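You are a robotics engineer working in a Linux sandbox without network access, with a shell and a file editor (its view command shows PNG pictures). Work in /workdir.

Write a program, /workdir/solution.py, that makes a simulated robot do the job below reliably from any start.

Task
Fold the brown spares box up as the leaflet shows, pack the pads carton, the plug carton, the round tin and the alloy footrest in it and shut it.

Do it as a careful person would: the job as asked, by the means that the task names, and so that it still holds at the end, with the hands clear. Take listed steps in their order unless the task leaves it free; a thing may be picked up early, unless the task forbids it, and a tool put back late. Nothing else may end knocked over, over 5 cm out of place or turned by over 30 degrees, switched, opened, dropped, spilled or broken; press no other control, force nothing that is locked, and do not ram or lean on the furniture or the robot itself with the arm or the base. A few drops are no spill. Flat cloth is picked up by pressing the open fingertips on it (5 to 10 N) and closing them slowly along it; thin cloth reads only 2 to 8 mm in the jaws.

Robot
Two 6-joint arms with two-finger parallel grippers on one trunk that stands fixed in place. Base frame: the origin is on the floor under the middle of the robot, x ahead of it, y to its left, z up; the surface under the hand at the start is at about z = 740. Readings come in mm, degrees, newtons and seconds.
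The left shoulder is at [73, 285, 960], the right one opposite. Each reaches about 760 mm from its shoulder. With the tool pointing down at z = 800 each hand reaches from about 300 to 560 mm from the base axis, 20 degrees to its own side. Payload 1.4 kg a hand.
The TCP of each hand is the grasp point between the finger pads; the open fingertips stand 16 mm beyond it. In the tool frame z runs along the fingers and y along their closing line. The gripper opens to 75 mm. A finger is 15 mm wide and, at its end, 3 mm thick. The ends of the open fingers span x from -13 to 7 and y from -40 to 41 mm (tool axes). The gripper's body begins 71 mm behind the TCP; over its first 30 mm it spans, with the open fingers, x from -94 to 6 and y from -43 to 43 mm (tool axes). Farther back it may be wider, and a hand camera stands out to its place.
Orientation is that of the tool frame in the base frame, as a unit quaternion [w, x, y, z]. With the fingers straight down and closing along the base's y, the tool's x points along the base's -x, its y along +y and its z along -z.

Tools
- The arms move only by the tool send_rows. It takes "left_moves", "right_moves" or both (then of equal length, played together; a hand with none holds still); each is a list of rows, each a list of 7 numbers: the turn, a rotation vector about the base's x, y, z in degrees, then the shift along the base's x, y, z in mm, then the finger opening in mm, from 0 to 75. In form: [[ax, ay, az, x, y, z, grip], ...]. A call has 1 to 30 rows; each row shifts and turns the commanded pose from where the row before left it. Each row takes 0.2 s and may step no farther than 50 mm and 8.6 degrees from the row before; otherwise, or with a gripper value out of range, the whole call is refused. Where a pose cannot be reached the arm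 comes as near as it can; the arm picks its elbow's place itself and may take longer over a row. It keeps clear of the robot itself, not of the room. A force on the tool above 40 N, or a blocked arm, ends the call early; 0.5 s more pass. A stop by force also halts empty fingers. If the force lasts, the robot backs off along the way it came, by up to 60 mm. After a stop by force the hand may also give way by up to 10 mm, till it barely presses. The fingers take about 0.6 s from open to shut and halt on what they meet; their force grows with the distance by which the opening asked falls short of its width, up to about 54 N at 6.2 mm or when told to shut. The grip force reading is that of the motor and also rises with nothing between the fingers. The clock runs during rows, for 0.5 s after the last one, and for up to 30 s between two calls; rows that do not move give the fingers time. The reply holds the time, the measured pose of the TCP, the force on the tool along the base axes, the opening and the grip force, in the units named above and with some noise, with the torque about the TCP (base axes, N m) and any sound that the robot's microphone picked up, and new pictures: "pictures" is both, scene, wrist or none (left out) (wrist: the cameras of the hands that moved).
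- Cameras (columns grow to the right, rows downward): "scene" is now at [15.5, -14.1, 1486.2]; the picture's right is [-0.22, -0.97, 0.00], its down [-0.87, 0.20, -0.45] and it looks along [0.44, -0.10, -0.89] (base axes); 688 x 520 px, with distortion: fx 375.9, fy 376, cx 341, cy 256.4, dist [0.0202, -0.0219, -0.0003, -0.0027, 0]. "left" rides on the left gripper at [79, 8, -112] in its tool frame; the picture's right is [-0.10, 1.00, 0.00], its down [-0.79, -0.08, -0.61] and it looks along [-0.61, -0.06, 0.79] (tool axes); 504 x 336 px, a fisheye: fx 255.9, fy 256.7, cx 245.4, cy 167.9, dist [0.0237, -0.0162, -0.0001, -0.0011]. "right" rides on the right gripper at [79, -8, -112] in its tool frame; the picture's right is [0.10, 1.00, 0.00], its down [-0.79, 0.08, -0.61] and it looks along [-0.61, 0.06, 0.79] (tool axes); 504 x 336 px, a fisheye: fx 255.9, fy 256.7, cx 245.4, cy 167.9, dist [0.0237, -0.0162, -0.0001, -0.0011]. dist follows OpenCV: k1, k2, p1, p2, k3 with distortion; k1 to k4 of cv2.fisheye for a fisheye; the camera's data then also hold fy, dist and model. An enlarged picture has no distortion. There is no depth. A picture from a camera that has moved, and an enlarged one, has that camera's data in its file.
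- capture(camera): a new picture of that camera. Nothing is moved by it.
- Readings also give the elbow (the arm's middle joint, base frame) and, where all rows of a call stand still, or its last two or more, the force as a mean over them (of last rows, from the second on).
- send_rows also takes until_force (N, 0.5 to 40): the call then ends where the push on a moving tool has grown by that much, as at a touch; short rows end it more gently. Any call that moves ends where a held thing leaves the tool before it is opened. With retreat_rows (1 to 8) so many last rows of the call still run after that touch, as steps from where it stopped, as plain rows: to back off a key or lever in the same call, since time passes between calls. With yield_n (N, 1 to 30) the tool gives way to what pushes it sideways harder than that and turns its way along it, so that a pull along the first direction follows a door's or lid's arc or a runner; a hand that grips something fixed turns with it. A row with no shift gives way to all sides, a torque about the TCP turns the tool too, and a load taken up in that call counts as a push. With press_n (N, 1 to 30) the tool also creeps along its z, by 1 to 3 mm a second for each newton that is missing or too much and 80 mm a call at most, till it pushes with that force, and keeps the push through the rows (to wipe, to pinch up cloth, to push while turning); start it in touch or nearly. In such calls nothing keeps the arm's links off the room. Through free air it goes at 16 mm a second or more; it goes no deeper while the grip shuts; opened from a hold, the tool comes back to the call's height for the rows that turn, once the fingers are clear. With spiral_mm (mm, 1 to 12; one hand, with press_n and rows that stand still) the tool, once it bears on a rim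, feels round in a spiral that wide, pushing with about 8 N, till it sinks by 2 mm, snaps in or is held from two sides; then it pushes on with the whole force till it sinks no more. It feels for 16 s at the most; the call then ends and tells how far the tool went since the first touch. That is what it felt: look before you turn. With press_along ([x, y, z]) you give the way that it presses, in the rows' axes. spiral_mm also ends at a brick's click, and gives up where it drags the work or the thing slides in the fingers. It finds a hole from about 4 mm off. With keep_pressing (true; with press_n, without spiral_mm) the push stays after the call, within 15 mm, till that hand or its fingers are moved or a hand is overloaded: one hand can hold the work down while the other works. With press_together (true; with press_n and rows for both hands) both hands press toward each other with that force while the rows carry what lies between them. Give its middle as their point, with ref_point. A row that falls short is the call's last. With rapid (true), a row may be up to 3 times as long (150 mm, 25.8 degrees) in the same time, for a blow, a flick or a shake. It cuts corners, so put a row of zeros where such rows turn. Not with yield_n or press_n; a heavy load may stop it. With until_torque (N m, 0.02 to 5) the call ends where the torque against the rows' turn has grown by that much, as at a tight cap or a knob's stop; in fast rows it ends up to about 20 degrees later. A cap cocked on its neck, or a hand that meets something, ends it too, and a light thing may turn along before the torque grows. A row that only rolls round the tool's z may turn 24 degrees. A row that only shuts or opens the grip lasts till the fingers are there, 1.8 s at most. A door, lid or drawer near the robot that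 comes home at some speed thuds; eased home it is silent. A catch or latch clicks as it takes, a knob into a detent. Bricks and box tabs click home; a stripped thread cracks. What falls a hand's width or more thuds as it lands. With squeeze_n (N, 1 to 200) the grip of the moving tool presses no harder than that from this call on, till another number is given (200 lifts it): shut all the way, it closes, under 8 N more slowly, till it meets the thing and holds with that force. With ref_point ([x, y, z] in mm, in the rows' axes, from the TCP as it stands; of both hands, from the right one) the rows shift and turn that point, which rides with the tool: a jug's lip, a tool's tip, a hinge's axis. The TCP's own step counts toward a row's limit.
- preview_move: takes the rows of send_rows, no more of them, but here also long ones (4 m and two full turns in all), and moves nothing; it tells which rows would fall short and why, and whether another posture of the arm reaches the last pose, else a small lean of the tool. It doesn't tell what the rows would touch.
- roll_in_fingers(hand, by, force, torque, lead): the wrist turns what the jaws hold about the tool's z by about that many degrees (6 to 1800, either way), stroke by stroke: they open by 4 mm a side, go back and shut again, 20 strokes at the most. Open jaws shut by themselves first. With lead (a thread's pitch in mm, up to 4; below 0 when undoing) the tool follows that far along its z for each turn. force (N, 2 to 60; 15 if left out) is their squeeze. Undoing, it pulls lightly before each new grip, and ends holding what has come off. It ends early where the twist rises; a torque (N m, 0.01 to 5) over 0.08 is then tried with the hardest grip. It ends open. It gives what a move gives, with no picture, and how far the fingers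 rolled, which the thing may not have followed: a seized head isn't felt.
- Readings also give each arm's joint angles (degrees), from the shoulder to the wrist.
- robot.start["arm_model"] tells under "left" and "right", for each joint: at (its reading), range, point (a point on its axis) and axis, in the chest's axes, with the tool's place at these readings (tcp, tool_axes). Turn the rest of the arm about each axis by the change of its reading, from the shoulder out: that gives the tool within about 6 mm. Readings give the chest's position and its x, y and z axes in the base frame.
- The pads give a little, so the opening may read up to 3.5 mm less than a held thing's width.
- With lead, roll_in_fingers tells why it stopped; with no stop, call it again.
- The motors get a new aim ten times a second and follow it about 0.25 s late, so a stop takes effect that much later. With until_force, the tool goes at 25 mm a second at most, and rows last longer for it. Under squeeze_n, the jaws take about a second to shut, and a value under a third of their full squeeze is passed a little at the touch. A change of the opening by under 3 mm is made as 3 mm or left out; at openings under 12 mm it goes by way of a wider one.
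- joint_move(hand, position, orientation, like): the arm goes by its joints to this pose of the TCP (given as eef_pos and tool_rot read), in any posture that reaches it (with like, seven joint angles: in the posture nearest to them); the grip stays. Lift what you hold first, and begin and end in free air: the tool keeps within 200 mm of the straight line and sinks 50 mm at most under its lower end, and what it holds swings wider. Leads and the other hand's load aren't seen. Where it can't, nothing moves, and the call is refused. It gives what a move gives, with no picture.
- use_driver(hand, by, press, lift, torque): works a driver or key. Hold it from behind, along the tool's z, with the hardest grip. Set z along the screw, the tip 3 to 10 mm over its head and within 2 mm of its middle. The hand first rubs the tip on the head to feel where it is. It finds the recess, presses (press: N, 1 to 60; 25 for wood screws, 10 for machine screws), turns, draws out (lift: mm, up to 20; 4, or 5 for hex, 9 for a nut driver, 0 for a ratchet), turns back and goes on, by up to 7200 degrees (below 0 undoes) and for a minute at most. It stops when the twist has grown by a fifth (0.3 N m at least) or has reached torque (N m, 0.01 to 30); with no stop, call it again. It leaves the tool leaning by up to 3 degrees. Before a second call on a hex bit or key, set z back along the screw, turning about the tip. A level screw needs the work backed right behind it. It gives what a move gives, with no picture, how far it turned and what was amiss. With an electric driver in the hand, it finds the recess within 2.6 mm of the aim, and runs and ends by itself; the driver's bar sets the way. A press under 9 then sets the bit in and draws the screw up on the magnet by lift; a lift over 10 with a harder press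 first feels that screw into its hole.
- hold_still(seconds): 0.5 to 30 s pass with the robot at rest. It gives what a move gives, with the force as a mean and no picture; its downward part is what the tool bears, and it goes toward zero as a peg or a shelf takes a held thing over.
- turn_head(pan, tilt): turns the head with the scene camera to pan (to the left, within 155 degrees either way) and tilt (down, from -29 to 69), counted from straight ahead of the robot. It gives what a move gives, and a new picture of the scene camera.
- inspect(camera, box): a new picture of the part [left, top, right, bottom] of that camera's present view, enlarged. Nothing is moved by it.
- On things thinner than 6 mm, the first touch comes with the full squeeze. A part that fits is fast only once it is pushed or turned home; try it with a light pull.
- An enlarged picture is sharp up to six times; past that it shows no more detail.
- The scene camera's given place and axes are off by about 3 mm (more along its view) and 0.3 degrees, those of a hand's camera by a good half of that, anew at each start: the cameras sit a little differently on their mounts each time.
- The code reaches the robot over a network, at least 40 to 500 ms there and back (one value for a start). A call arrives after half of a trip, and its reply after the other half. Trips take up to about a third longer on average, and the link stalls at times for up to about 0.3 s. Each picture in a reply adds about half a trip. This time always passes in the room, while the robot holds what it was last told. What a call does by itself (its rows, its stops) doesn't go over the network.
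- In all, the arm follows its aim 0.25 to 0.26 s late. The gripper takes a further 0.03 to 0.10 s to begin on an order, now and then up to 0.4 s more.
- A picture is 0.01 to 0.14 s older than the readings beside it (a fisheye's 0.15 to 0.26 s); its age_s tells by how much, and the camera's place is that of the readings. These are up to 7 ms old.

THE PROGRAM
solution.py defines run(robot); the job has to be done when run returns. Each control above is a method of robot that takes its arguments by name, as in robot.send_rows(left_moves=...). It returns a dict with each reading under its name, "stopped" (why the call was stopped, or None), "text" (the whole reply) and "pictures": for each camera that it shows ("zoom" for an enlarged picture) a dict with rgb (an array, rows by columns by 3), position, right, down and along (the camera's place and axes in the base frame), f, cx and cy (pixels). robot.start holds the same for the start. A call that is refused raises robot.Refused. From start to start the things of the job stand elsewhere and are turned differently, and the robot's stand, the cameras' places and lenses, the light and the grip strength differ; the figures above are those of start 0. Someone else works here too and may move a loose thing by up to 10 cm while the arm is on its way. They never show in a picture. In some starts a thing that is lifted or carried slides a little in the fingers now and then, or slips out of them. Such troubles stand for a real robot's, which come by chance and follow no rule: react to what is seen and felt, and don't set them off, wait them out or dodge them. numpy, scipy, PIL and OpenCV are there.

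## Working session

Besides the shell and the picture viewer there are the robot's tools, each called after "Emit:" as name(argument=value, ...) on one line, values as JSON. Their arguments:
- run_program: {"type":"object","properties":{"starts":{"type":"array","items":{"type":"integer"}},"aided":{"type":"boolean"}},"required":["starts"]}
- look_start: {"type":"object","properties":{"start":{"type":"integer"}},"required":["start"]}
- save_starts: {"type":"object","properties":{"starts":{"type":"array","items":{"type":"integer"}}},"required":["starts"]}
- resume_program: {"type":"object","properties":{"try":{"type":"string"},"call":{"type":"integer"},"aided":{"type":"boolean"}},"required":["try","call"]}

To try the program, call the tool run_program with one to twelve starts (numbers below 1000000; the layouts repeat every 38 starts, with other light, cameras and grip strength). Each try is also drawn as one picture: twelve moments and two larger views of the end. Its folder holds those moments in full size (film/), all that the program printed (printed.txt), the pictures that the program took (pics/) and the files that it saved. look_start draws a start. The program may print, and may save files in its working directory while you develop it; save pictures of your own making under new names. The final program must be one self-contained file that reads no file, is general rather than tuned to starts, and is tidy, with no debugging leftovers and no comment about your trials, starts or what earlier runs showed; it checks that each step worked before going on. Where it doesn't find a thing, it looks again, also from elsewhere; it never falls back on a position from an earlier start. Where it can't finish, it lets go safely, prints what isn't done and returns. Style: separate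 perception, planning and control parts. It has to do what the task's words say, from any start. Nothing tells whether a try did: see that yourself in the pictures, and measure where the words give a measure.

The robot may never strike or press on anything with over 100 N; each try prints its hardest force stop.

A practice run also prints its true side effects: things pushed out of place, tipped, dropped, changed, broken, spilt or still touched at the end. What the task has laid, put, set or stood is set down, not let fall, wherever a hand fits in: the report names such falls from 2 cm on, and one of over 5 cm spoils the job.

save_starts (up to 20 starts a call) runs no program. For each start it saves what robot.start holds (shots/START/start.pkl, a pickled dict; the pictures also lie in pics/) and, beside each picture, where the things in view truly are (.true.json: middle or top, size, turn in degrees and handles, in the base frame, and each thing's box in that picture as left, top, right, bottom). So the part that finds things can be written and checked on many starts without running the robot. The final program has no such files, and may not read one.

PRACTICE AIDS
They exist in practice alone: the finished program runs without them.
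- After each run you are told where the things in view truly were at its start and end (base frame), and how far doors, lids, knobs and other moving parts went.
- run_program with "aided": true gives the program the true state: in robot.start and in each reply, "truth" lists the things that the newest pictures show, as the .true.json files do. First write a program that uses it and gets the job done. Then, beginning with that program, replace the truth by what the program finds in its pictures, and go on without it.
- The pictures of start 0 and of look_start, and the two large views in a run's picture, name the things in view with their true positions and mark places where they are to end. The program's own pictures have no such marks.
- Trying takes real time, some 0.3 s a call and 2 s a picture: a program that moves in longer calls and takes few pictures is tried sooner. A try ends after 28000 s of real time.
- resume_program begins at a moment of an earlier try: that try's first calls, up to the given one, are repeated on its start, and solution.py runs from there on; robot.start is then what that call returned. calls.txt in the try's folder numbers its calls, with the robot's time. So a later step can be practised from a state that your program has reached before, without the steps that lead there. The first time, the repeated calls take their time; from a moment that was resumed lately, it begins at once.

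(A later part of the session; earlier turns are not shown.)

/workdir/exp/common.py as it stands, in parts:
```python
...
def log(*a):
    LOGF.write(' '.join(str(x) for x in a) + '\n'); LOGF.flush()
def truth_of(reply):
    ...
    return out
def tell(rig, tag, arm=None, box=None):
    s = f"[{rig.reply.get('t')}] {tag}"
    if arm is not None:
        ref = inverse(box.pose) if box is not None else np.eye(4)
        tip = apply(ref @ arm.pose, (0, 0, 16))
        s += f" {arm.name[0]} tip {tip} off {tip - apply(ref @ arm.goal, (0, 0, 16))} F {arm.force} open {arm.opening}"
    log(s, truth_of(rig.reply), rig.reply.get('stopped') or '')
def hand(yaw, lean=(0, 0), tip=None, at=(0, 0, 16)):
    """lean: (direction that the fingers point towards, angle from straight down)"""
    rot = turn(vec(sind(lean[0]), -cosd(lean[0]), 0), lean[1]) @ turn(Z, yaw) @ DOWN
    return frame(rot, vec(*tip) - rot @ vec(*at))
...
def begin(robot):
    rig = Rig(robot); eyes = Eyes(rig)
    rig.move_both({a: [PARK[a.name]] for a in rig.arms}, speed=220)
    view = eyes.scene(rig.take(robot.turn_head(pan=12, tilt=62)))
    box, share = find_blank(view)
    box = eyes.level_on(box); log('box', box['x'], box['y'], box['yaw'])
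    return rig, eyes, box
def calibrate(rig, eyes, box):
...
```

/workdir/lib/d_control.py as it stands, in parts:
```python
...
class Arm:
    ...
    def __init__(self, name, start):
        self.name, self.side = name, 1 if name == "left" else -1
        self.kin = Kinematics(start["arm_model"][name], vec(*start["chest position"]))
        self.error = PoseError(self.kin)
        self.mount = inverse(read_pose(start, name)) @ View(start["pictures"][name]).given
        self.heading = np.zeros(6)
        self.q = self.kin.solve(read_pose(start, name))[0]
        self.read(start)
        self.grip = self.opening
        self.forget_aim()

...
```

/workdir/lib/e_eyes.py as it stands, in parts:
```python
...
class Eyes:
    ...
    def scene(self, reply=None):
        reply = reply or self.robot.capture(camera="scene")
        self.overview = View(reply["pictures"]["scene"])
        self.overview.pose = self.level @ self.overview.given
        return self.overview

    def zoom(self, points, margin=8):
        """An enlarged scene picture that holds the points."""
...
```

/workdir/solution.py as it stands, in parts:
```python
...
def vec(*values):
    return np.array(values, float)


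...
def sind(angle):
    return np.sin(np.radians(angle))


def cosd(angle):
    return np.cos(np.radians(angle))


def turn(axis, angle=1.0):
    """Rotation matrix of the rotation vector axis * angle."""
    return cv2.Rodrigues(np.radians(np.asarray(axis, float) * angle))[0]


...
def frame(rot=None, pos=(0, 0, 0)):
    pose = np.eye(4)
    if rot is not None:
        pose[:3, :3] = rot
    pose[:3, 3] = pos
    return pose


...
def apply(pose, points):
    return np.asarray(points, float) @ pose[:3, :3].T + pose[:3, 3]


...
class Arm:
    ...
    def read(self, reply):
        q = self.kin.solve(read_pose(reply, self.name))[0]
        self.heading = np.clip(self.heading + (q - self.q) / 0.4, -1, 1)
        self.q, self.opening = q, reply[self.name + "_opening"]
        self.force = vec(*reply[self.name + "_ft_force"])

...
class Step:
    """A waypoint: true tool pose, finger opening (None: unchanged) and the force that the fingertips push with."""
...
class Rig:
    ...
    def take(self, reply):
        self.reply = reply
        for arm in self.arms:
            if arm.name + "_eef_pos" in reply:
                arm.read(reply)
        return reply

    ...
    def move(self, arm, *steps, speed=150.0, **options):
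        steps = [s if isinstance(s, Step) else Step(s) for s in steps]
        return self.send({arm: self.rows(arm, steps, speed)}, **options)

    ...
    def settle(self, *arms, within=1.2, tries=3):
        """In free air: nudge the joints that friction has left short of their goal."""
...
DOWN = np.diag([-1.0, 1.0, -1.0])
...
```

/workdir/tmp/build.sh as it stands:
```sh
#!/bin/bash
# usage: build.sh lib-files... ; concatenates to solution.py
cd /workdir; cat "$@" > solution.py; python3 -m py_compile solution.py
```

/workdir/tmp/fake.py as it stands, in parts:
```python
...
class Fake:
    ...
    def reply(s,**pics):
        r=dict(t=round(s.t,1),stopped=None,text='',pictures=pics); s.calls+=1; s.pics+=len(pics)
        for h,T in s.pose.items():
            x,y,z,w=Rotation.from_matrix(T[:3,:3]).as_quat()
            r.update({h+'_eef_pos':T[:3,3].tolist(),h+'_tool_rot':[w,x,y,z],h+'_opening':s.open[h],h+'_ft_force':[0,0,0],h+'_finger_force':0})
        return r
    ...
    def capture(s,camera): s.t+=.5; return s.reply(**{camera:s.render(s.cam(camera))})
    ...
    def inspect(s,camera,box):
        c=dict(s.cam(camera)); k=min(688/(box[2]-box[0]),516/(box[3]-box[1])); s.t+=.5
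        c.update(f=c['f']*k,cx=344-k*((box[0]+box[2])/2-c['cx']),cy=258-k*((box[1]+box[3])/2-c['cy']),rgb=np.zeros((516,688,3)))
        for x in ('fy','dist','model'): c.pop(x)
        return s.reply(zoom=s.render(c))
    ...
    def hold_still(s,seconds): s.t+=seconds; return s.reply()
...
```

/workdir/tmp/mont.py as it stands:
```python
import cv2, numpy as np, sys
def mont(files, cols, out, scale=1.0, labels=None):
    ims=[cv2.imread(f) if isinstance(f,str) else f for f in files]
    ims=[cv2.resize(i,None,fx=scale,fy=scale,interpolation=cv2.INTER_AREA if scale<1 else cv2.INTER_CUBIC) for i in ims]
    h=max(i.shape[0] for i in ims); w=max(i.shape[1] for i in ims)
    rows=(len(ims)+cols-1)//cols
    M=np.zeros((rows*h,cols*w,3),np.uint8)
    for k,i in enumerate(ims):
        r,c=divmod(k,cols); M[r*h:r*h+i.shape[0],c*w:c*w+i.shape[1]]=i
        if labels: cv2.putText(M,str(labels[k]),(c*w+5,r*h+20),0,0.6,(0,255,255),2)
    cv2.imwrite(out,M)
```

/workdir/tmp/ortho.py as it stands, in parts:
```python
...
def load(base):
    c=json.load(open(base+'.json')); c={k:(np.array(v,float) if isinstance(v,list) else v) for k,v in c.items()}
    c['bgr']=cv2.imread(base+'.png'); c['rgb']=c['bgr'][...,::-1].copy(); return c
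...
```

```bash
cd /workdir; sed -i 's/self.grip = self.opening$/self.grip = float(np.clip(self.opening, 0, 75))/' lib/d_control.py; tmp/build.sh lib/[a-e]_*.py exp/common.py exp/e1.py; python3 tmp/fake.py 31 && head -12 /tmp/dry/log.txt
```

```text
dry run ended: t 71 calls 49 pics 18
box 431.9452147322205 76.8963989293559 -3.0284880019982383
cal left True [ 1.9 -2.1 -4.2 -0.2 -0.  -0.1]
cal left True [ 0.2 -2.9  0.7 -0.1  0.3 -0.3]
cal left True [1.9 1.8 0.1 0.2 0.3 0.3]
cal left True [ 1.   2.1 -1.  -0.   0.   0.1]
cal right True [ 2.1  4.4 -1.9  0.5  0.4 -0.1]
cal right True [-0.9  1.   3.   0.3  0.2  0.3]
cal right True [ 0.4 -2.2  0.3  0.2 -0.4  0. ]
cal right True [ 1.5 -1.7 -0.8 -0.   0.2 -0.2]
[43.2] hold l tip [-19.7 116.9 -30.1] off [-30.7  12.2 -34.6] F [0. 0. 0.] open 60.0 {} 
[45.6] above r tip [-118.9  -28.5   18.5] off [ 0.2 -0.  -0. ] F [0. 0. 0.] open 75.0 {} 
[46.8] down r tip [-120.6  -32.5   -1.1] off [-3.5 -4.  -8.1] F [0. 0. 0.] open 75.0 {} 
```

Emit:
run_program(starts=[31], aided=true)

```text
start 31: the program ran to its end; ended at 83 s after 55 calls; force stops 0; side effects: spares box back is still touched; picture: runs/008_start31/film.png
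truly, at the start (base frame, mm): brown spares box middle [432.0, 77.0, 741.0], turned -3.0 degrees; pads carton middle [396.0, -259.0, 750.0], turned 18.0 degrees; brown spares box inside top [432.0, 79.0, 743.0], turned -3.0 degrees; plug carton middle [460.0, -370.0, 750.0], turned -86.0 degrees; round tin middle [233.0, -145.0, 750.0], turned 157.0 degrees; alloy footrest middle [436.0, -174.0, 750.0], turned -15.0 degrees; brown spares box left side middle [314.0, 84.0, 741.0], turned to 0.0 degrees (shut 90.0, open 0.0); brown spares box left front ear middle [308.0, -29.0, 741.0], turned to -0.0 degrees (shut 90.0, open 0.0); brown spares box left back ear middle [320.0, 196.0, 741.0], turned to 0.0 degrees (shut 90.0, open 0.0); brown spares box front wall middle [426.0, -36.0, 741.0], turned to -0.0 degrees (shut 90.0, open 0.0); brown spares box wall top middle [424.0, -66.0, 741.0], turned to -0.0 degrees (shut 90.0, open 0.0); brown spares box inner wall middle [423.0, -95.0, 741.0], turned to -0.0 degrees (shut 90.0, open 0.0); brown spares box back wall middle [438.0, 191.0, 741.0], turned to -0.0 degrees (shut 90.0, open 0.0); brown spares box left lid wing middle [336.0, 308.0, 741.0], turned to 0.0 degrees (shut 90.0, open 0.0); brown spares box right side middle [550.0, 71.0, 741.0], turned to 0.0 degrees (shut 90.0, open 0.0); brown spares box right front ear middle [544.0, -41.0, 741.0], turned to -0.0 degrees (shut 90.0, open 0.0)
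truly, at the end (base frame, mm): brown spares box middle [436.0, 75.0, 741.0], turned -2.0 degrees; brown spares box inside top [436.0, 77.0, 743.0], turned -2.0 degrees; plug carton middle [460.0, -370.0, 750.0], turned -86.0 degrees; round tin middle [233.0, -145.0, 750.0], turned 157.0 degrees; brown spares box back wall middle [440.0, 189.0, 741.0], turned to -0.0 degrees (shut 90.0, open 0.0); brown spares box left side middle [318.0, 79.0, 742.0], turned to 1.2 degrees (shut 90.0, open 0.0); brown spares box lid middle [443.0, 297.0, 742.0], turned to 0.2 degrees (shut 90.0, open 0.0); brown spares box right back ear middle [558.0, 184.0, 742.0], turned to 1.2 degrees (shut 90.0, open 0.0); brown spares box left back ear middle [322.0, 191.0, 743.0], turned to 1.3 degrees (shut 90.0, open 0.0); brown spares box left front ear middle [315.0, -33.0, 742.0], turned to -0.1 degrees (shut 90.0, open 0.0); brown spares box right lid wing middle [551.0, 297.0, 742.0], turned to 0.1 degrees (shut 90.0, open 0.0); brown spares box right side middle [555.0, 72.0, 741.0], turned to 0.0 degrees (shut 90.0, open 0.0); brown spares box left lid wing middle [336.0, 303.0, 742.0], turned to 0.0 degrees (shut 90.0, open 0.0); brown spares box front wall middle [433.0, -38.0, 742.0], turned to 0.0 degrees (shut 90.0, open 0.0); brown spares box lid flap middle [446.0, 400.0, 742.0], turned to -0.0 degrees (shut 90.0, open 0.0); brown spares box wall top middle [432.0, -68.0, 742.0], turned to 0.1 degrees (shut 90.0, open 0.0)
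truly, parts that move: brown spares box left side turns from 90 (shut) to 0 (open) degrees: 0 at the start, 0 to 3.2 on the way, 1.2 at the end; brown spares box left front ear turns from 90 (shut) to 0 (open) degrees: -0 at the start, -0.1 to -0 on the way, -0.1 at the end; brown spares box left back ear turns from 90 (shut) to 0 (open) degrees: 0 at the start, 0 to 3.1 on the way, 1.3 at the end; brown spares box front wall turns from 90 (shut) to 0 (open) degrees: -0 at the start, -0.6 to -0 on the way, 0 at the end; brown spares box wall top turns from 90 (shut) to 0 (open) degrees: -0 at the start, -0.1 to 0.1 on the way, 0.1 at the end; brown spares box inner wall turns from 90 (shut) to 0 (open) degrees: -0 at the start, -0 to -0 on the way, -0 at the end; brown spares box back wall turns from 90 (shut) to 0 (open) degrees: -0 at the start, -0 to 3.5 on the way, -0 at the end; brown spares box left lid wing turns from 90 (shut) to 0 (open) degrees: 0 at the start, 0 to 0 on the way, 0 at the end
```

```bash
cd /workdir; cat $(ls -d runs/* | tail -1)/log.txt
```

```text
box 434.92213733573186 84.35546861177434 -2.8640124369027156
cal left True [ 5.8  0.4  0.3 -0.7 -2.7  2.9]
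cal left True [-3.8  2.5  0.3  0.1 -0.1 -0.7]
cal left True [-3.2 -0.7  2.   0.3  0.4  0.9]
cal left True [ 0.8 -0.1  2.7  0.  -0.1 -0.4]
cal right True [ 5.3  3.8 -7.   0.3  2.3 -1.2]
cal right True [ 4.3 -3.1 -0.2 -0.5 -0.4  0.5]
cal right True [-0.2 -2.1 -0.7  0.3  0.9  0.3]
cal right True [-0.1 -0.2 -1.   0.  -0.2 -0.7]
[47.3] hold l tip [  7.7 106.2   7.3] off [-3.4  1.5  2.8] F [-3.3  3.3 20.4] open 59.8 {'box': (432.0, 77.0, 741.0, -3.0, 0)} 
[53.2] above r tip [-117.5  -27.9   19.4] off [1.6 0.6 0.9] F [ 0.6 -0.1 -2.5] open 75.1 {'box': (432.0, 77.0, 741.0, -3.0, 0)} 
[54.4] down r tip [-119.4  -28.8    6. ] off [-2.4 -0.3 -1. ] F [-1.8 -3.1  5.4] open 74.9 {'box': (432.0, 77.0, 741.0, -3.0, 0)} 
[56.1] in r tip [-102.2  -34.1    6.8] off [ 4.9 -5.6 -0.2] F [-7.5 -6.3  0.6] open 75.1 {'box': (434.0, 77.0, 742.0, -2.0, 0)} 
[57.8] arc 6 r tip [-101.1  -34.2   13.2] off [ 6.2 -5.7 -0.2] F [-2.4  0.5 -5.5] open 75.1 {'box': (435.0, 76.0, 744.0, -2.0, 2), 'back': 1.8, 'near': 2.0, 'far_back': 1.8, 'near_back': 1.6} 
[58.8] arc 14 r tip [-100.9  -34.3   17.4] off [ 5.1 -5.8 -3.4] F [-1.7  1.7 -4. ] open 75.1 {'box': (435.0, 76.0, 747.0, -2.0, 3), 'back': 3.4, 'near': 3.2, 'far_back': 3.3, 'near_back': 3.0} 
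[None] pic {'box': (435.0, 76.0, 747.0, -2.0, 4), 'back': 3.5, 'near': 3.2, 'far_back': 3.4, 'near_back': 3.1} 
[60.6] arc 25 r tip [-86.5 -30.8  32.2] off [16.1 -2.3  1.9] F [-0.3 -0.7 -2.9] open 75.1 {'box': (435.0, 76.0, 742.0, -2.0, 0)} 
[61.8] arc 40 r tip [-80.5 -31.5  38. ] off [14.7 -3.  -4. ] F [-0.5  0.3 -3.9] open 75.1 {'box': (435.0, 76.0, 742.0, -2.0, 0)} 
[63.3] arc 60 r tip [-69.6 -31.2  50.9] off [11.4 -2.7 -2.9] F [-5.9 -8.7  1.3] open 75.1 {'box': (435.0, 76.0, 742.0, -2.0, 0)} 
[None] pic {'box': (435.0, 76.0, 742.0, -2.0, 0)} 
[None] released l tip [  8.7 105.8   6.9] off [-2.3  1.1  2.4] F [-2.7  1.6 21.2] open 59.8 {'box': (435.0, 76.0, 742.0, -2.0, 0)} 
[70.5] above r tip [-121.3  -25.5   33.6] off [2.2 3.  2.8] F [ 2.   6.4 -2. ] open 75.1 {'box': (435.0, 76.0, 742.0, -2.0, 0)} 
[71.7] down r tip [-124.4  -31.5   19.4] off [-2.9 -3.   0.1] F [-2.8 -0.3  7.8] open 74.9 {'box': (435.0, 76.0, 742.0, -2.0, 0)} 
[73.4] in r tip [-103.6  -31.4   20.4] off [ 7.9 -2.9  1.1] F [-5.3 -6.3  1.8] open 75.1 {'box': (436.0, 76.0, 742.0, -2.0, 0)} 
[75.0] arc 6 r tip [-103.1  -31.2   25. ] off [ 8.6 -2.7 -0.7] F [-0.4 -0.9 -5.4] open 75.1 {'box': (436.0, 76.0, 744.0, -2.0, 1), 'back': 1.4, 'near': 2.1, 'far_back': 1.4, 'near_back': 1.3} 
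[76.0] arc 14 r tip [-97.2 -27.6  37.9] off [13.3  0.9  4.9] F [ 0.3  0.6 -3.7] open 75.1 {'box': (436.0, 75.0, 741.0, -2.0, 0), 'near': 1.2, 'far_back': 1.3, 'near_back': 1.3} 
[None] pic {'box': (436.0, 75.0, 741.0, -2.0, 0), 'near': 1.2, 'far_back': 1.3, 'near_back': 1.3} 
[77.8] arc 25 r tip [-91.6 -30.5  45.4] off [15.5 -2.   2.9] F [-1.1  0.4 -4.3] open 75.1 {'box': (436.0, 75.0, 741.0, -2.0, 0), 'near': 1.2, 'far_back': 1.3, 'near_back': 1.3} 
[79.0] arc 40 r tip [-85.7 -32.5  54.1] off [13.9 -4.  -0.1] F [-0.7  0.2 -4.9] open 75.1 {'box': (436.0, 75.0, 741.0, -2.0, 0), 'near': 1.2, 'far_back': 1.3, 'near_back': 1.3} 
[80.4] arc 60 r tip [-76.9 -33.4  60.2] off [ 8.6 -4.9 -5.9] F [-0.8 -0.5 -3.1] open 75.1 {'box': (436.0, 75.0, 741.0, -2.0, 0), 'near': 1.2, 'far_back': 1.3, 'near_back': 1.3} 
[None] pic {'box': (436.0, 75.0, 741.0, -2.0, 0), 'near': 1.2, 'far_back': 1.3, 'near_back': 1.3} 
[None] released l tip [  9.4 105.4   7. ] off [-1.7  0.8  2.5] F [-3.8  2.  21.9] open 59.8 {'box': (436.0, 75.0, 741.0, -2.0, 0), 'near': 1.2, 'far_back': 1.2, 'near_back': 1.3} 
```

```bash
cd /workdir; ls runs/008_start31/pics/*.png | xargs -n1 basename | tr '\n' ' '; python3 -c "
import sys,glob; sys.path.insert(0,'tmp')
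from mont import *
z=sorted(glob.glob('runs/008_start31/pics/*zoom.png'))[1:]; s=sorted(glob.glob('runs/008_start31/pics/*scene.png'))
mont(z+[s[2]],3,'tmp/m0.png',0.9)
"
```

```text
000_left.png 000_right.png 000_scene.png 002_scene.png 003_zoom.png 005_left.png 008_left.png 010_left.png 013_left.png 018_right.png 020_right.png 023_right.png 025_right.png 038_zoom.png 041_scene.png 045_scene.png 047_scene.png 055_zoom.png 059_scene.png 063_scene.png 065_scene.png 
```

View /workdir/tmp/m0.png

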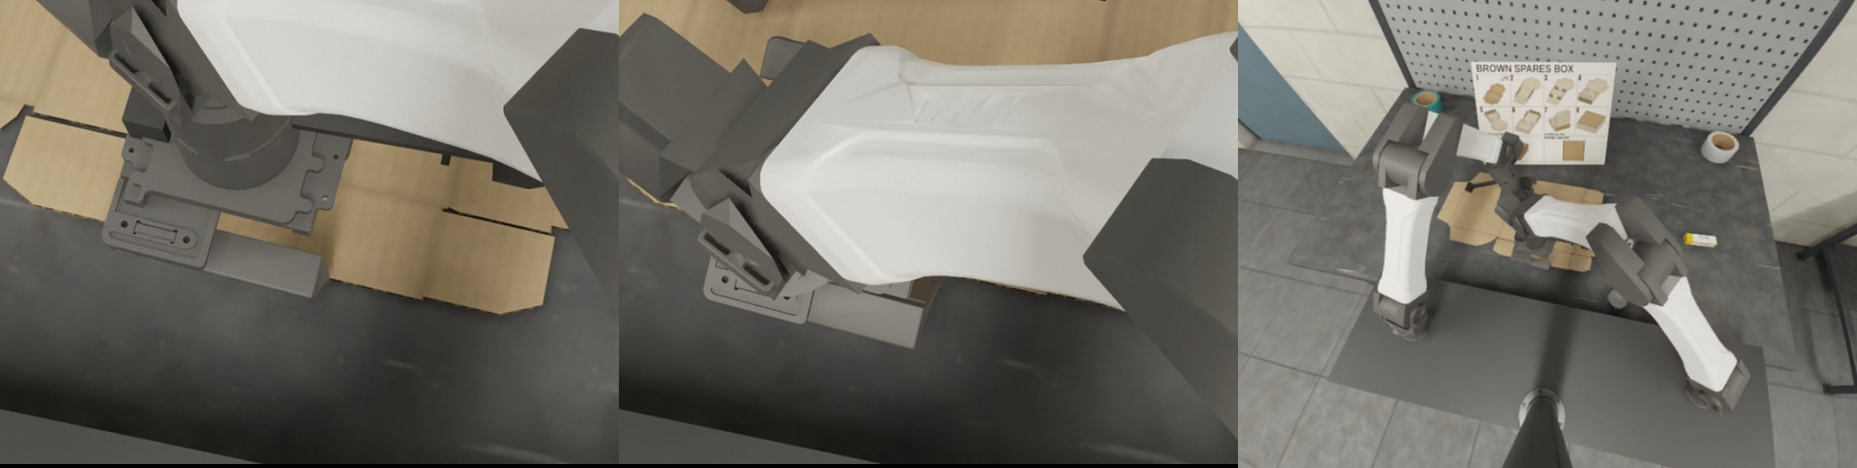

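```bash
cd /workdir; cat >> exp/common.py <<'E'

import pickle, base64, io, zlib, os
class Counted:
    def __init__(self, robot, calls=0): self._r, self.calls, self.start, self.Refused = robot, calls, robot.start, robot.Refused
    def __getattr__(self, name):
        f = getattr(self._r, name)
        def g(*a, **k):
            self.calls += 1
            return f(*a, **k)
        return g
class _P(pickle.Pickler):
    def persistent_id(self, o):
        if isinstance(o, Counted): return 'robot'
        if isinstance(o, type) and globals().get(o.__name__) is o: return 'cls:' + o.__name__
        if isinstance(o, np.ndarray) and o.size > 50000: return 'none'
def checkpoint(name, robot, *objs):
    b = io.BytesIO(); _P(b, 2).dump((robot.calls, [objs]))
    open(f'ck_{name}_{robot.calls}.pkl', 'wb').write(b.getvalue()); log('CHECKPOINT', name, robot.calls)
def restore(robot):
    class U(pickle.Unpickler):
        def persistent_load(self, k): return robot if k == 'robot' else None if k == 'none' else globals()[k[4:]]
    robot.calls, (objs,) = U(io.BytesIO(zlib.decompress(base64.b64decode(CK)))).load()
    return objs
E
python3 - <<'E'
p='/workdir/exp/common.py'; s=open(p).read()
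s=s[:s.index('class _P(')]+'''def _flat(o, seen):
    if isinstance(o, Counted): return ('@robot',)
    if isinstance(o, np.ndarray): return None if o.size > 50000 else o
    if globals().get(type(o).__name__) is type(o):
        if id(o) in seen: return ('@ref', id(o))
        seen.add(id(o)); return ('@obj', id(o), type(o).__name__, _flat(o.__dict__, seen))
    if isinstance(o, dict): return {k: _flat(v, seen) for k, v in o.items()}
    if isinstance(o, (list, tuple)): return type(o)(_flat(v, seen) for v in o)
    return o
def _unflat(o, seen, robot):
    if isinstance(o, tuple) and o and isinstance(o[0], str) and o[0][:1] == '@':
        if o[0] == '@robot': return robot
        if o[0] == '@ref': return seen[o[1]]
        x = seen[o[1]] = object.__new__(globals()[o[2]]); x.__dict__.update(_unflat(o[3], seen, robot)); return x
    if isinstance(o, dict): return {k: _unflat(v, seen, robot) for k, v in o.items()}
    if isinstance(o, (list, tuple)): return type(o)(_unflat(v, seen, robot) for v in o)
    return o
def checkpoint(name, robot, *objs):
    open(f'ck_{name}_{robot.calls}.pkl', 'wb').write(pickle.dumps((robot.calls, _flat(objs, set())))); log('CHECKPOINT', name, robot.calls)
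def restore(robot):
    robot.calls, objs = pickle.loads(zlib.decompress(base64.b64decode(CK)))
    return _unflat(objs, {}, robot)
CK = None
'''
s=s.replace('''def tell(rig, tag, arm=None, box=None):
    s = f"[{rig.reply.get('t')}] {tag}"''','''def tell(rig, tag, arm=None, box=None, at=(0, 0, 16)):
    s = f"[{rig.reply.get('t')}] {tag}"''').replace("apply(ref @ arm.pose, (0, 0, 16))","apply(ref @ arm.pose, at)").replace("apply(ref @ arm.goal, (0, 0, 16))","apply(ref @ arm.goal, at)").replace(" open {arm.opening}","")
s=s.replace("log(s, truth_of(rig.reply),","log(s, ' '.join(f'{k}={v}' if k != 'box' else '(%d %d %d %d %d)' % v for k, v in truth_of(rig.reply).items()),")
open(p,'w').write(s)
E
cat > tmp/build.sh <<'E'
#!/bin/bash
# usage: build.sh experiment.py [checkpoint.pkl]
cd /workdir; cat lib/[a-h]_*.py exp/common.py $1 > solution.py
if [ -n "$2" ]; then python3 -c "
import base64,zlib,sys
print('CK =',repr(base64.b64encode(zlib.compress(open('$2','rb').read())).decode()))" >> solution.py; fi
python3 -m py_compile solution.py
E
cat > exp/e1.py <<'E'
def run(robot):
    robot = Counted(robot)
    if CK:
        rig, eyes, box = restore(robot)
    else:
        rig, eyes, box = begin(robot)
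        calibrate(rig, eyes, box)
        rig.take(robot.capture(camera='scene'))
        checkpoint('cal', robot, rig, eyes, box)
    L, R = rig.arms; B = box.pose
    H = lambda z: B @ hand(-80, (-85, 35), (-35, 45, z), at=(6, 0, 16))
    rig.move(L, Step(H(25), 60)); rig.settle(L, within=2); rig.move(L, Step(H(3)), Step(H(2), push=(0, 0, -12)), speed=50); tell(rig, 'hold', L, box, (6,0,16))
    at = (6, 37.5, 16)
    f = lambda a, b: B[:3, :3] @ vec(a, 0, b)
    for alpha, Fh in ((10, 5), (3, 7), (25, 7)):
        def P(x, z, al=alpha):
            rot = turn(Y, -al) @ turn(X, 20) @ turn(Z, 90) @ DOWN
            return B @ frame(rot, vec(x, -40, z) - rot @ vec(*at))
        rig.move(R, Step(P(-156, 50), 75), P(-154, 10)); rig.settle(R, within=2); tell(rig, 'above', R, box, at)
        rig.move(R, Step(P(-152, 0.5), push=f(0, -2)), speed=30); tell(rig, 'down', R, box, at)
        rig.move(R, Step(P(-144, 0.5), push=f(0, -2)), Step(P(-144, 0.5), push=f(Fh, -1)), speed=30); tell(rig, 'in', R, box, at)
        robot.inspect(camera='right', box=[250, 70, 410, 190])
        for th in (4, 8, 14, 22, 32, 45, 60):
            rig.move(R, Step(P(-91.5 - 53 * cosd(th), 1.4 + 53 * sind(th)), push=f(Fh * cosd(th) + 1.5 * sind(th), -Fh * sind(th) + 1.5 * cosd(th))), speed=40); tell(rig, f'arc {th}', R, box, at)
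            if th in (8, 32): robot.inspect(camera='right', box=[250, 70, 410, 190])
            if th > 10 and truth_of(rig.reply).get('near', 0) < 2: break
        rig.move(R, P(-160, 70)); tell(rig, 'released', L, box, (6,0,16))
        if truth_of(rig.reply).get('near', 0) > 5: break
    rig.take(robot.hold_still(seconds=3)); tell(rig, 'later')
E
tmp/build.sh exp/e1.py; python3 tmp/fake.py 31
```

```text
dry run ended: t 77 calls 52 pics 17
```

Emit:
run_program(starts=[31], aided=true)

```text
start 31: the program ran to its end; ended at 95 s after 62 calls; force stops 1, the hardest at 40 N; side effects: spares box is still touched; picture: runs/009_start31/film.png
truly, at the start (base frame, mm): brown spares box middle [432.0, 77.0, 741.0], turned -3.0 degrees; pads carton middle [396.0, -259.0, 750.0], turned 18.0 degrees; brown spares box inside top [432.0, 79.0, 743.0], turned -3.0 degrees; plug carton middle [460.0, -370.0, 750.0], turned -86.0 degrees; round tin middle [233.0, -145.0, 750.0], turned 157.0 degrees; alloy footrest middle [436.0, -174.0, 750.0], turned -15.0 degrees; brown spares box left side middle [314.0, 84.0, 741.0], turned to 0.0 degrees (shut 90.0, open 0.0); brown spares box left front ear middle [308.0, -29.0, 741.0], turned to -0.0 degrees (shut 90.0, open 0.0); brown spares box left back ear middle [320.0, 196.0, 741.0], turned to 0.0 degrees (shut 90.0, open 0.0); brown spares box front wall middle [426.0, -36.0, 741.0], turned to -0.0 degrees (shut 90.0, open 0.0); brown spares box wall top middle [424.0, -66.0, 741.0], turned to -0.0 degrees (shut 90.0, open 0.0); brown spares box inner wall middle [423.0, -95.0, 741.0], turned to -0.0 degrees (shut 90.0, open 0.0); brown spares box back wall middle [438.0, 191.0, 741.0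], turned to -0.0 degrees (shut 90.0, open 0.0); brown spares box left lid wing middle [336.0, 308.0, 741.0], turned to 0.0 degrees (shut 90.0, open 0.0); brown spares box right side middle [550.0, 71.0, 741.0], turned to 0.0 degrees (shut 90.0, open 0.0); brown spares box right front ear middle [544.0, -41.0, 741.0], turned to -0.0 degrees (shut 90.0, open 0.0)
truly, at the end (base frame, mm): brown spares box middle [464.0, 102.0, 741.0], turned 0.0 degrees; brown spares box inside top [464.0, 104.0, 743.0], turned 0.0 degrees; round tin middle [233.0, -145.0, 750.0], turned 157.0 degrees; alloy footrest middle [436.0, -174.0, 750.0], turned -15.0 degrees; brown spares box left side middle [345.0, 101.0, 742.0], turned to 0.3 degrees (shut 90.0, open 0.0); brown spares box back wall middle [463.0, 216.0, 742.0], turned to 0.0 degrees (shut 90.0, open 0.0); brown spares box left back ear middle [345.0, 214.0, 742.0], turned to 0.2 degrees (shut 90.0, open 0.0); brown spares box left front ear middle [346.0, -11.0, 742.0], turned to 0.5 degrees (shut 90.0, open 0.0); brown spares box front wall middle [464.0, -11.0, 742.0], turned to 0.1 degrees (shut 90.0, open 0.0); brown spares box right side middle [582.0, 103.0, 742.0], turned to 0.3 degrees (shut 90.0, open 0.0); brown spares box wall top middle [465.0, -41.0, 742.0], turned to -0.0 degrees (shut 90.0, open 0.0); brown spares box right back ear middle [581.0, 216.0, 742.0], turned to 0.2 degrees (shut 90.0, open 0.0); brown spares box lid middle [462.0, 324.0, 742.0], turned to -0.0 degrees (shut 90.0, open 0.0); brown spares box left lid wing middle [354.0, 326.0, 742.0], turned to 0.0 degrees (shut 90.0, open 0.0); brown spares box inner wall middle [465.0, -70.0, 742.0], turned to 0.0 degrees (shut 90.0, open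 0.0); brown spares box right front ear middle [582.0, -9.0, 742.0], turned to 0.4 degrees (shut 90.0, open 0.0)
truly, parts that move: brown spares box left side turns from 90 (shut) to 0 (open) degrees: 0 at the start, 0 to 0.3 on the way, 0.3 at the end; brown spares box left front ear turns from 90 (shut) to 0 (open) degrees: -0 at the start, -0 to 0.5 on the way, 0.5 at the end; brown spares box left back ear turns from 90 (shut) to 0 (open) degrees: 0 at the start, 0 to 0.2 on the way, 0.2 at the end; brown spares box front wall turns from 90 (shut) to 0 (open) degrees: -0 at the start, -0 to 0.4 on the way, 0.1 at the end; brown spares box wall top turns from 90 (shut) to 0 (open) degrees: -0 at the start, -0 to -0 on the way, -0 at the end; brown spares box inner wall turns from 90 (shut) to 0 (open) degrees: -0 at the start, -0 to -0 on the way, 0 at the end; brown spares box back wall turns from 90 (shut) to 0 (open) degrees: -0 at the start, -0 to 0.1 on the way, 0 at the end; brown spares box left lid wing turns from 90 (shut) to 0 (open) degrees: 0 at the start, 0 to 0 on the way, 0 at the end
```

```bash
cd /workdir; tail -n +10 $(ls -d runs/* | tail -1)/log.txt
```

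```text
CHECKPOINT cal 22
[51.3] hold l tip [-40.   47.9   4.6] off [-5.   2.9  2.6] F [-4.2  0.6 18.5] (432 77 741 -3 0) 
[55.1] above r tip [-148.8  -37.9   26.4] off [0. 0. 0.] F [0.  0.5 0.5] (444 83 741 -3 0) stopped in row 1 (left hand): the force on the tool passed its limit at 40 N (the readings are from after the stop) (hand on the other arm); the commanded pose is now the measured one
[57.0] down r tip [-145.9  -33.    20.7] off [ 6.1  7.  20.2] F [-7.9 -7.3 14. ] (449 87 741 -3 0) 
[58.7] in r tip [-137.1  -34.2   21.3] off [ 6.9  5.8 20.8] F [-13.1  -9.9  10.9] (454 93 741 -2 0) 
[60.5] arc 4 r tip [-124.3  -35.4   26. ] off [20.1  4.6 20.9] F [-1.5 -2.9 -0.3] (453 91 741 -1 0) 
[61.5] arc 8 r tip [-124.1  -35.5   26. ] off [19.9  4.5 17.2] F [-0.3 -0.3  0.3] (453 91 741 -1 0) 
[63.0] arc 14 r tip [-124.   -36.9   25.8] off [19.   3.1 11.5] F [-1.9 -1.5 -2.6] (453 91 741 -1 0) 
[64.3] released l tip [-24.1  55.1   4.8] off [10.9 10.1  2.8] F [1.5 1.1 0.5] (453 90 741 -1 0) 
[69.2] above r tip [-151.2  -34.9   26.2] off [ 2.8  5.1 16.2] F [-6.7 -7.5 17.1] (459 99 741 -1 0) 
[70.5] down r tip [-150.1  -33.5   24.5] off [ 1.9  6.5 24. ] F [ -8.3 -10.   19.2] (460 100 741 -1 0) 
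[72.2] in r tip [-134.2  -35.9   24.5] off [ 9.8  4.1 24. ] F [-12.   -8.6  10.7] (465 106 741 0 0) 
[74.0] arc 4 r tip [-116.6  -39.1   26. ] off [27.8  0.9 20.9] F [-1.9 -2.7  0.5] (464 102 741 0 0) 
[75.1] arc 8 r tip [-116.2  -39.2   26.2] off [27.8  0.8 17.4] F [-4.  -4.8  0.8] (464 102 741 0 0) 
[76.6] arc 14 r tip [-116.1  -39.5   26.4] off [26.8  0.5 12.2] F [-4.7 -5.3  0.1] (464 102 741 0 0) 
[77.9] released l tip [-26.6  53.    5.4] off [8.4 8.  3.4] F [ 2.6 -0.1  0.2] (464 102 741 0 0) 
[83.1] above r tip [-153.8  -39.3   11. ] off [0.2 0.7 1. ] F [0.4 0.7 2.5] (464 102 741 0 0) 
[84.4] down r tip [-157.2  -46.7   -0.2] off [-5.2 -6.7 -0.7] F [-2.3  0.1  9.6] (464 102 741 0 0) 
[86.1] in r tip [-127.2  -46.8    4.5] off [16.8 -6.8  4. ] F [-2.  -4.9  2.8] (464 102 741 0 0) 
[87.6] arc 4 r tip [-118.5  -39.2   15.2] off [25.8  0.8 10.1] F [-0.4 -1.5 -3.5] (464 102 741 0 0) 
[88.6] arc 8 r tip [-117.1  -38.7   19.4] off [26.8  1.3 10.6] F [ 0.  -0.9 -3.7] (464 102 741 0 0) 
[90.2] arc 14 r tip [-116.8  -39.4   23.7] off [26.1  0.6  9.5] F [-0.2  0.7 -3.2] (464 102 741 0 0) 
[91.5] released l tip [-27.8  52.5   4.8] off [7.2 7.5 2.8] F [ 0.4  0.5 -0.1] (464 102 741 0 0) 
[95.3] later (464 102 741 0 0) 
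```

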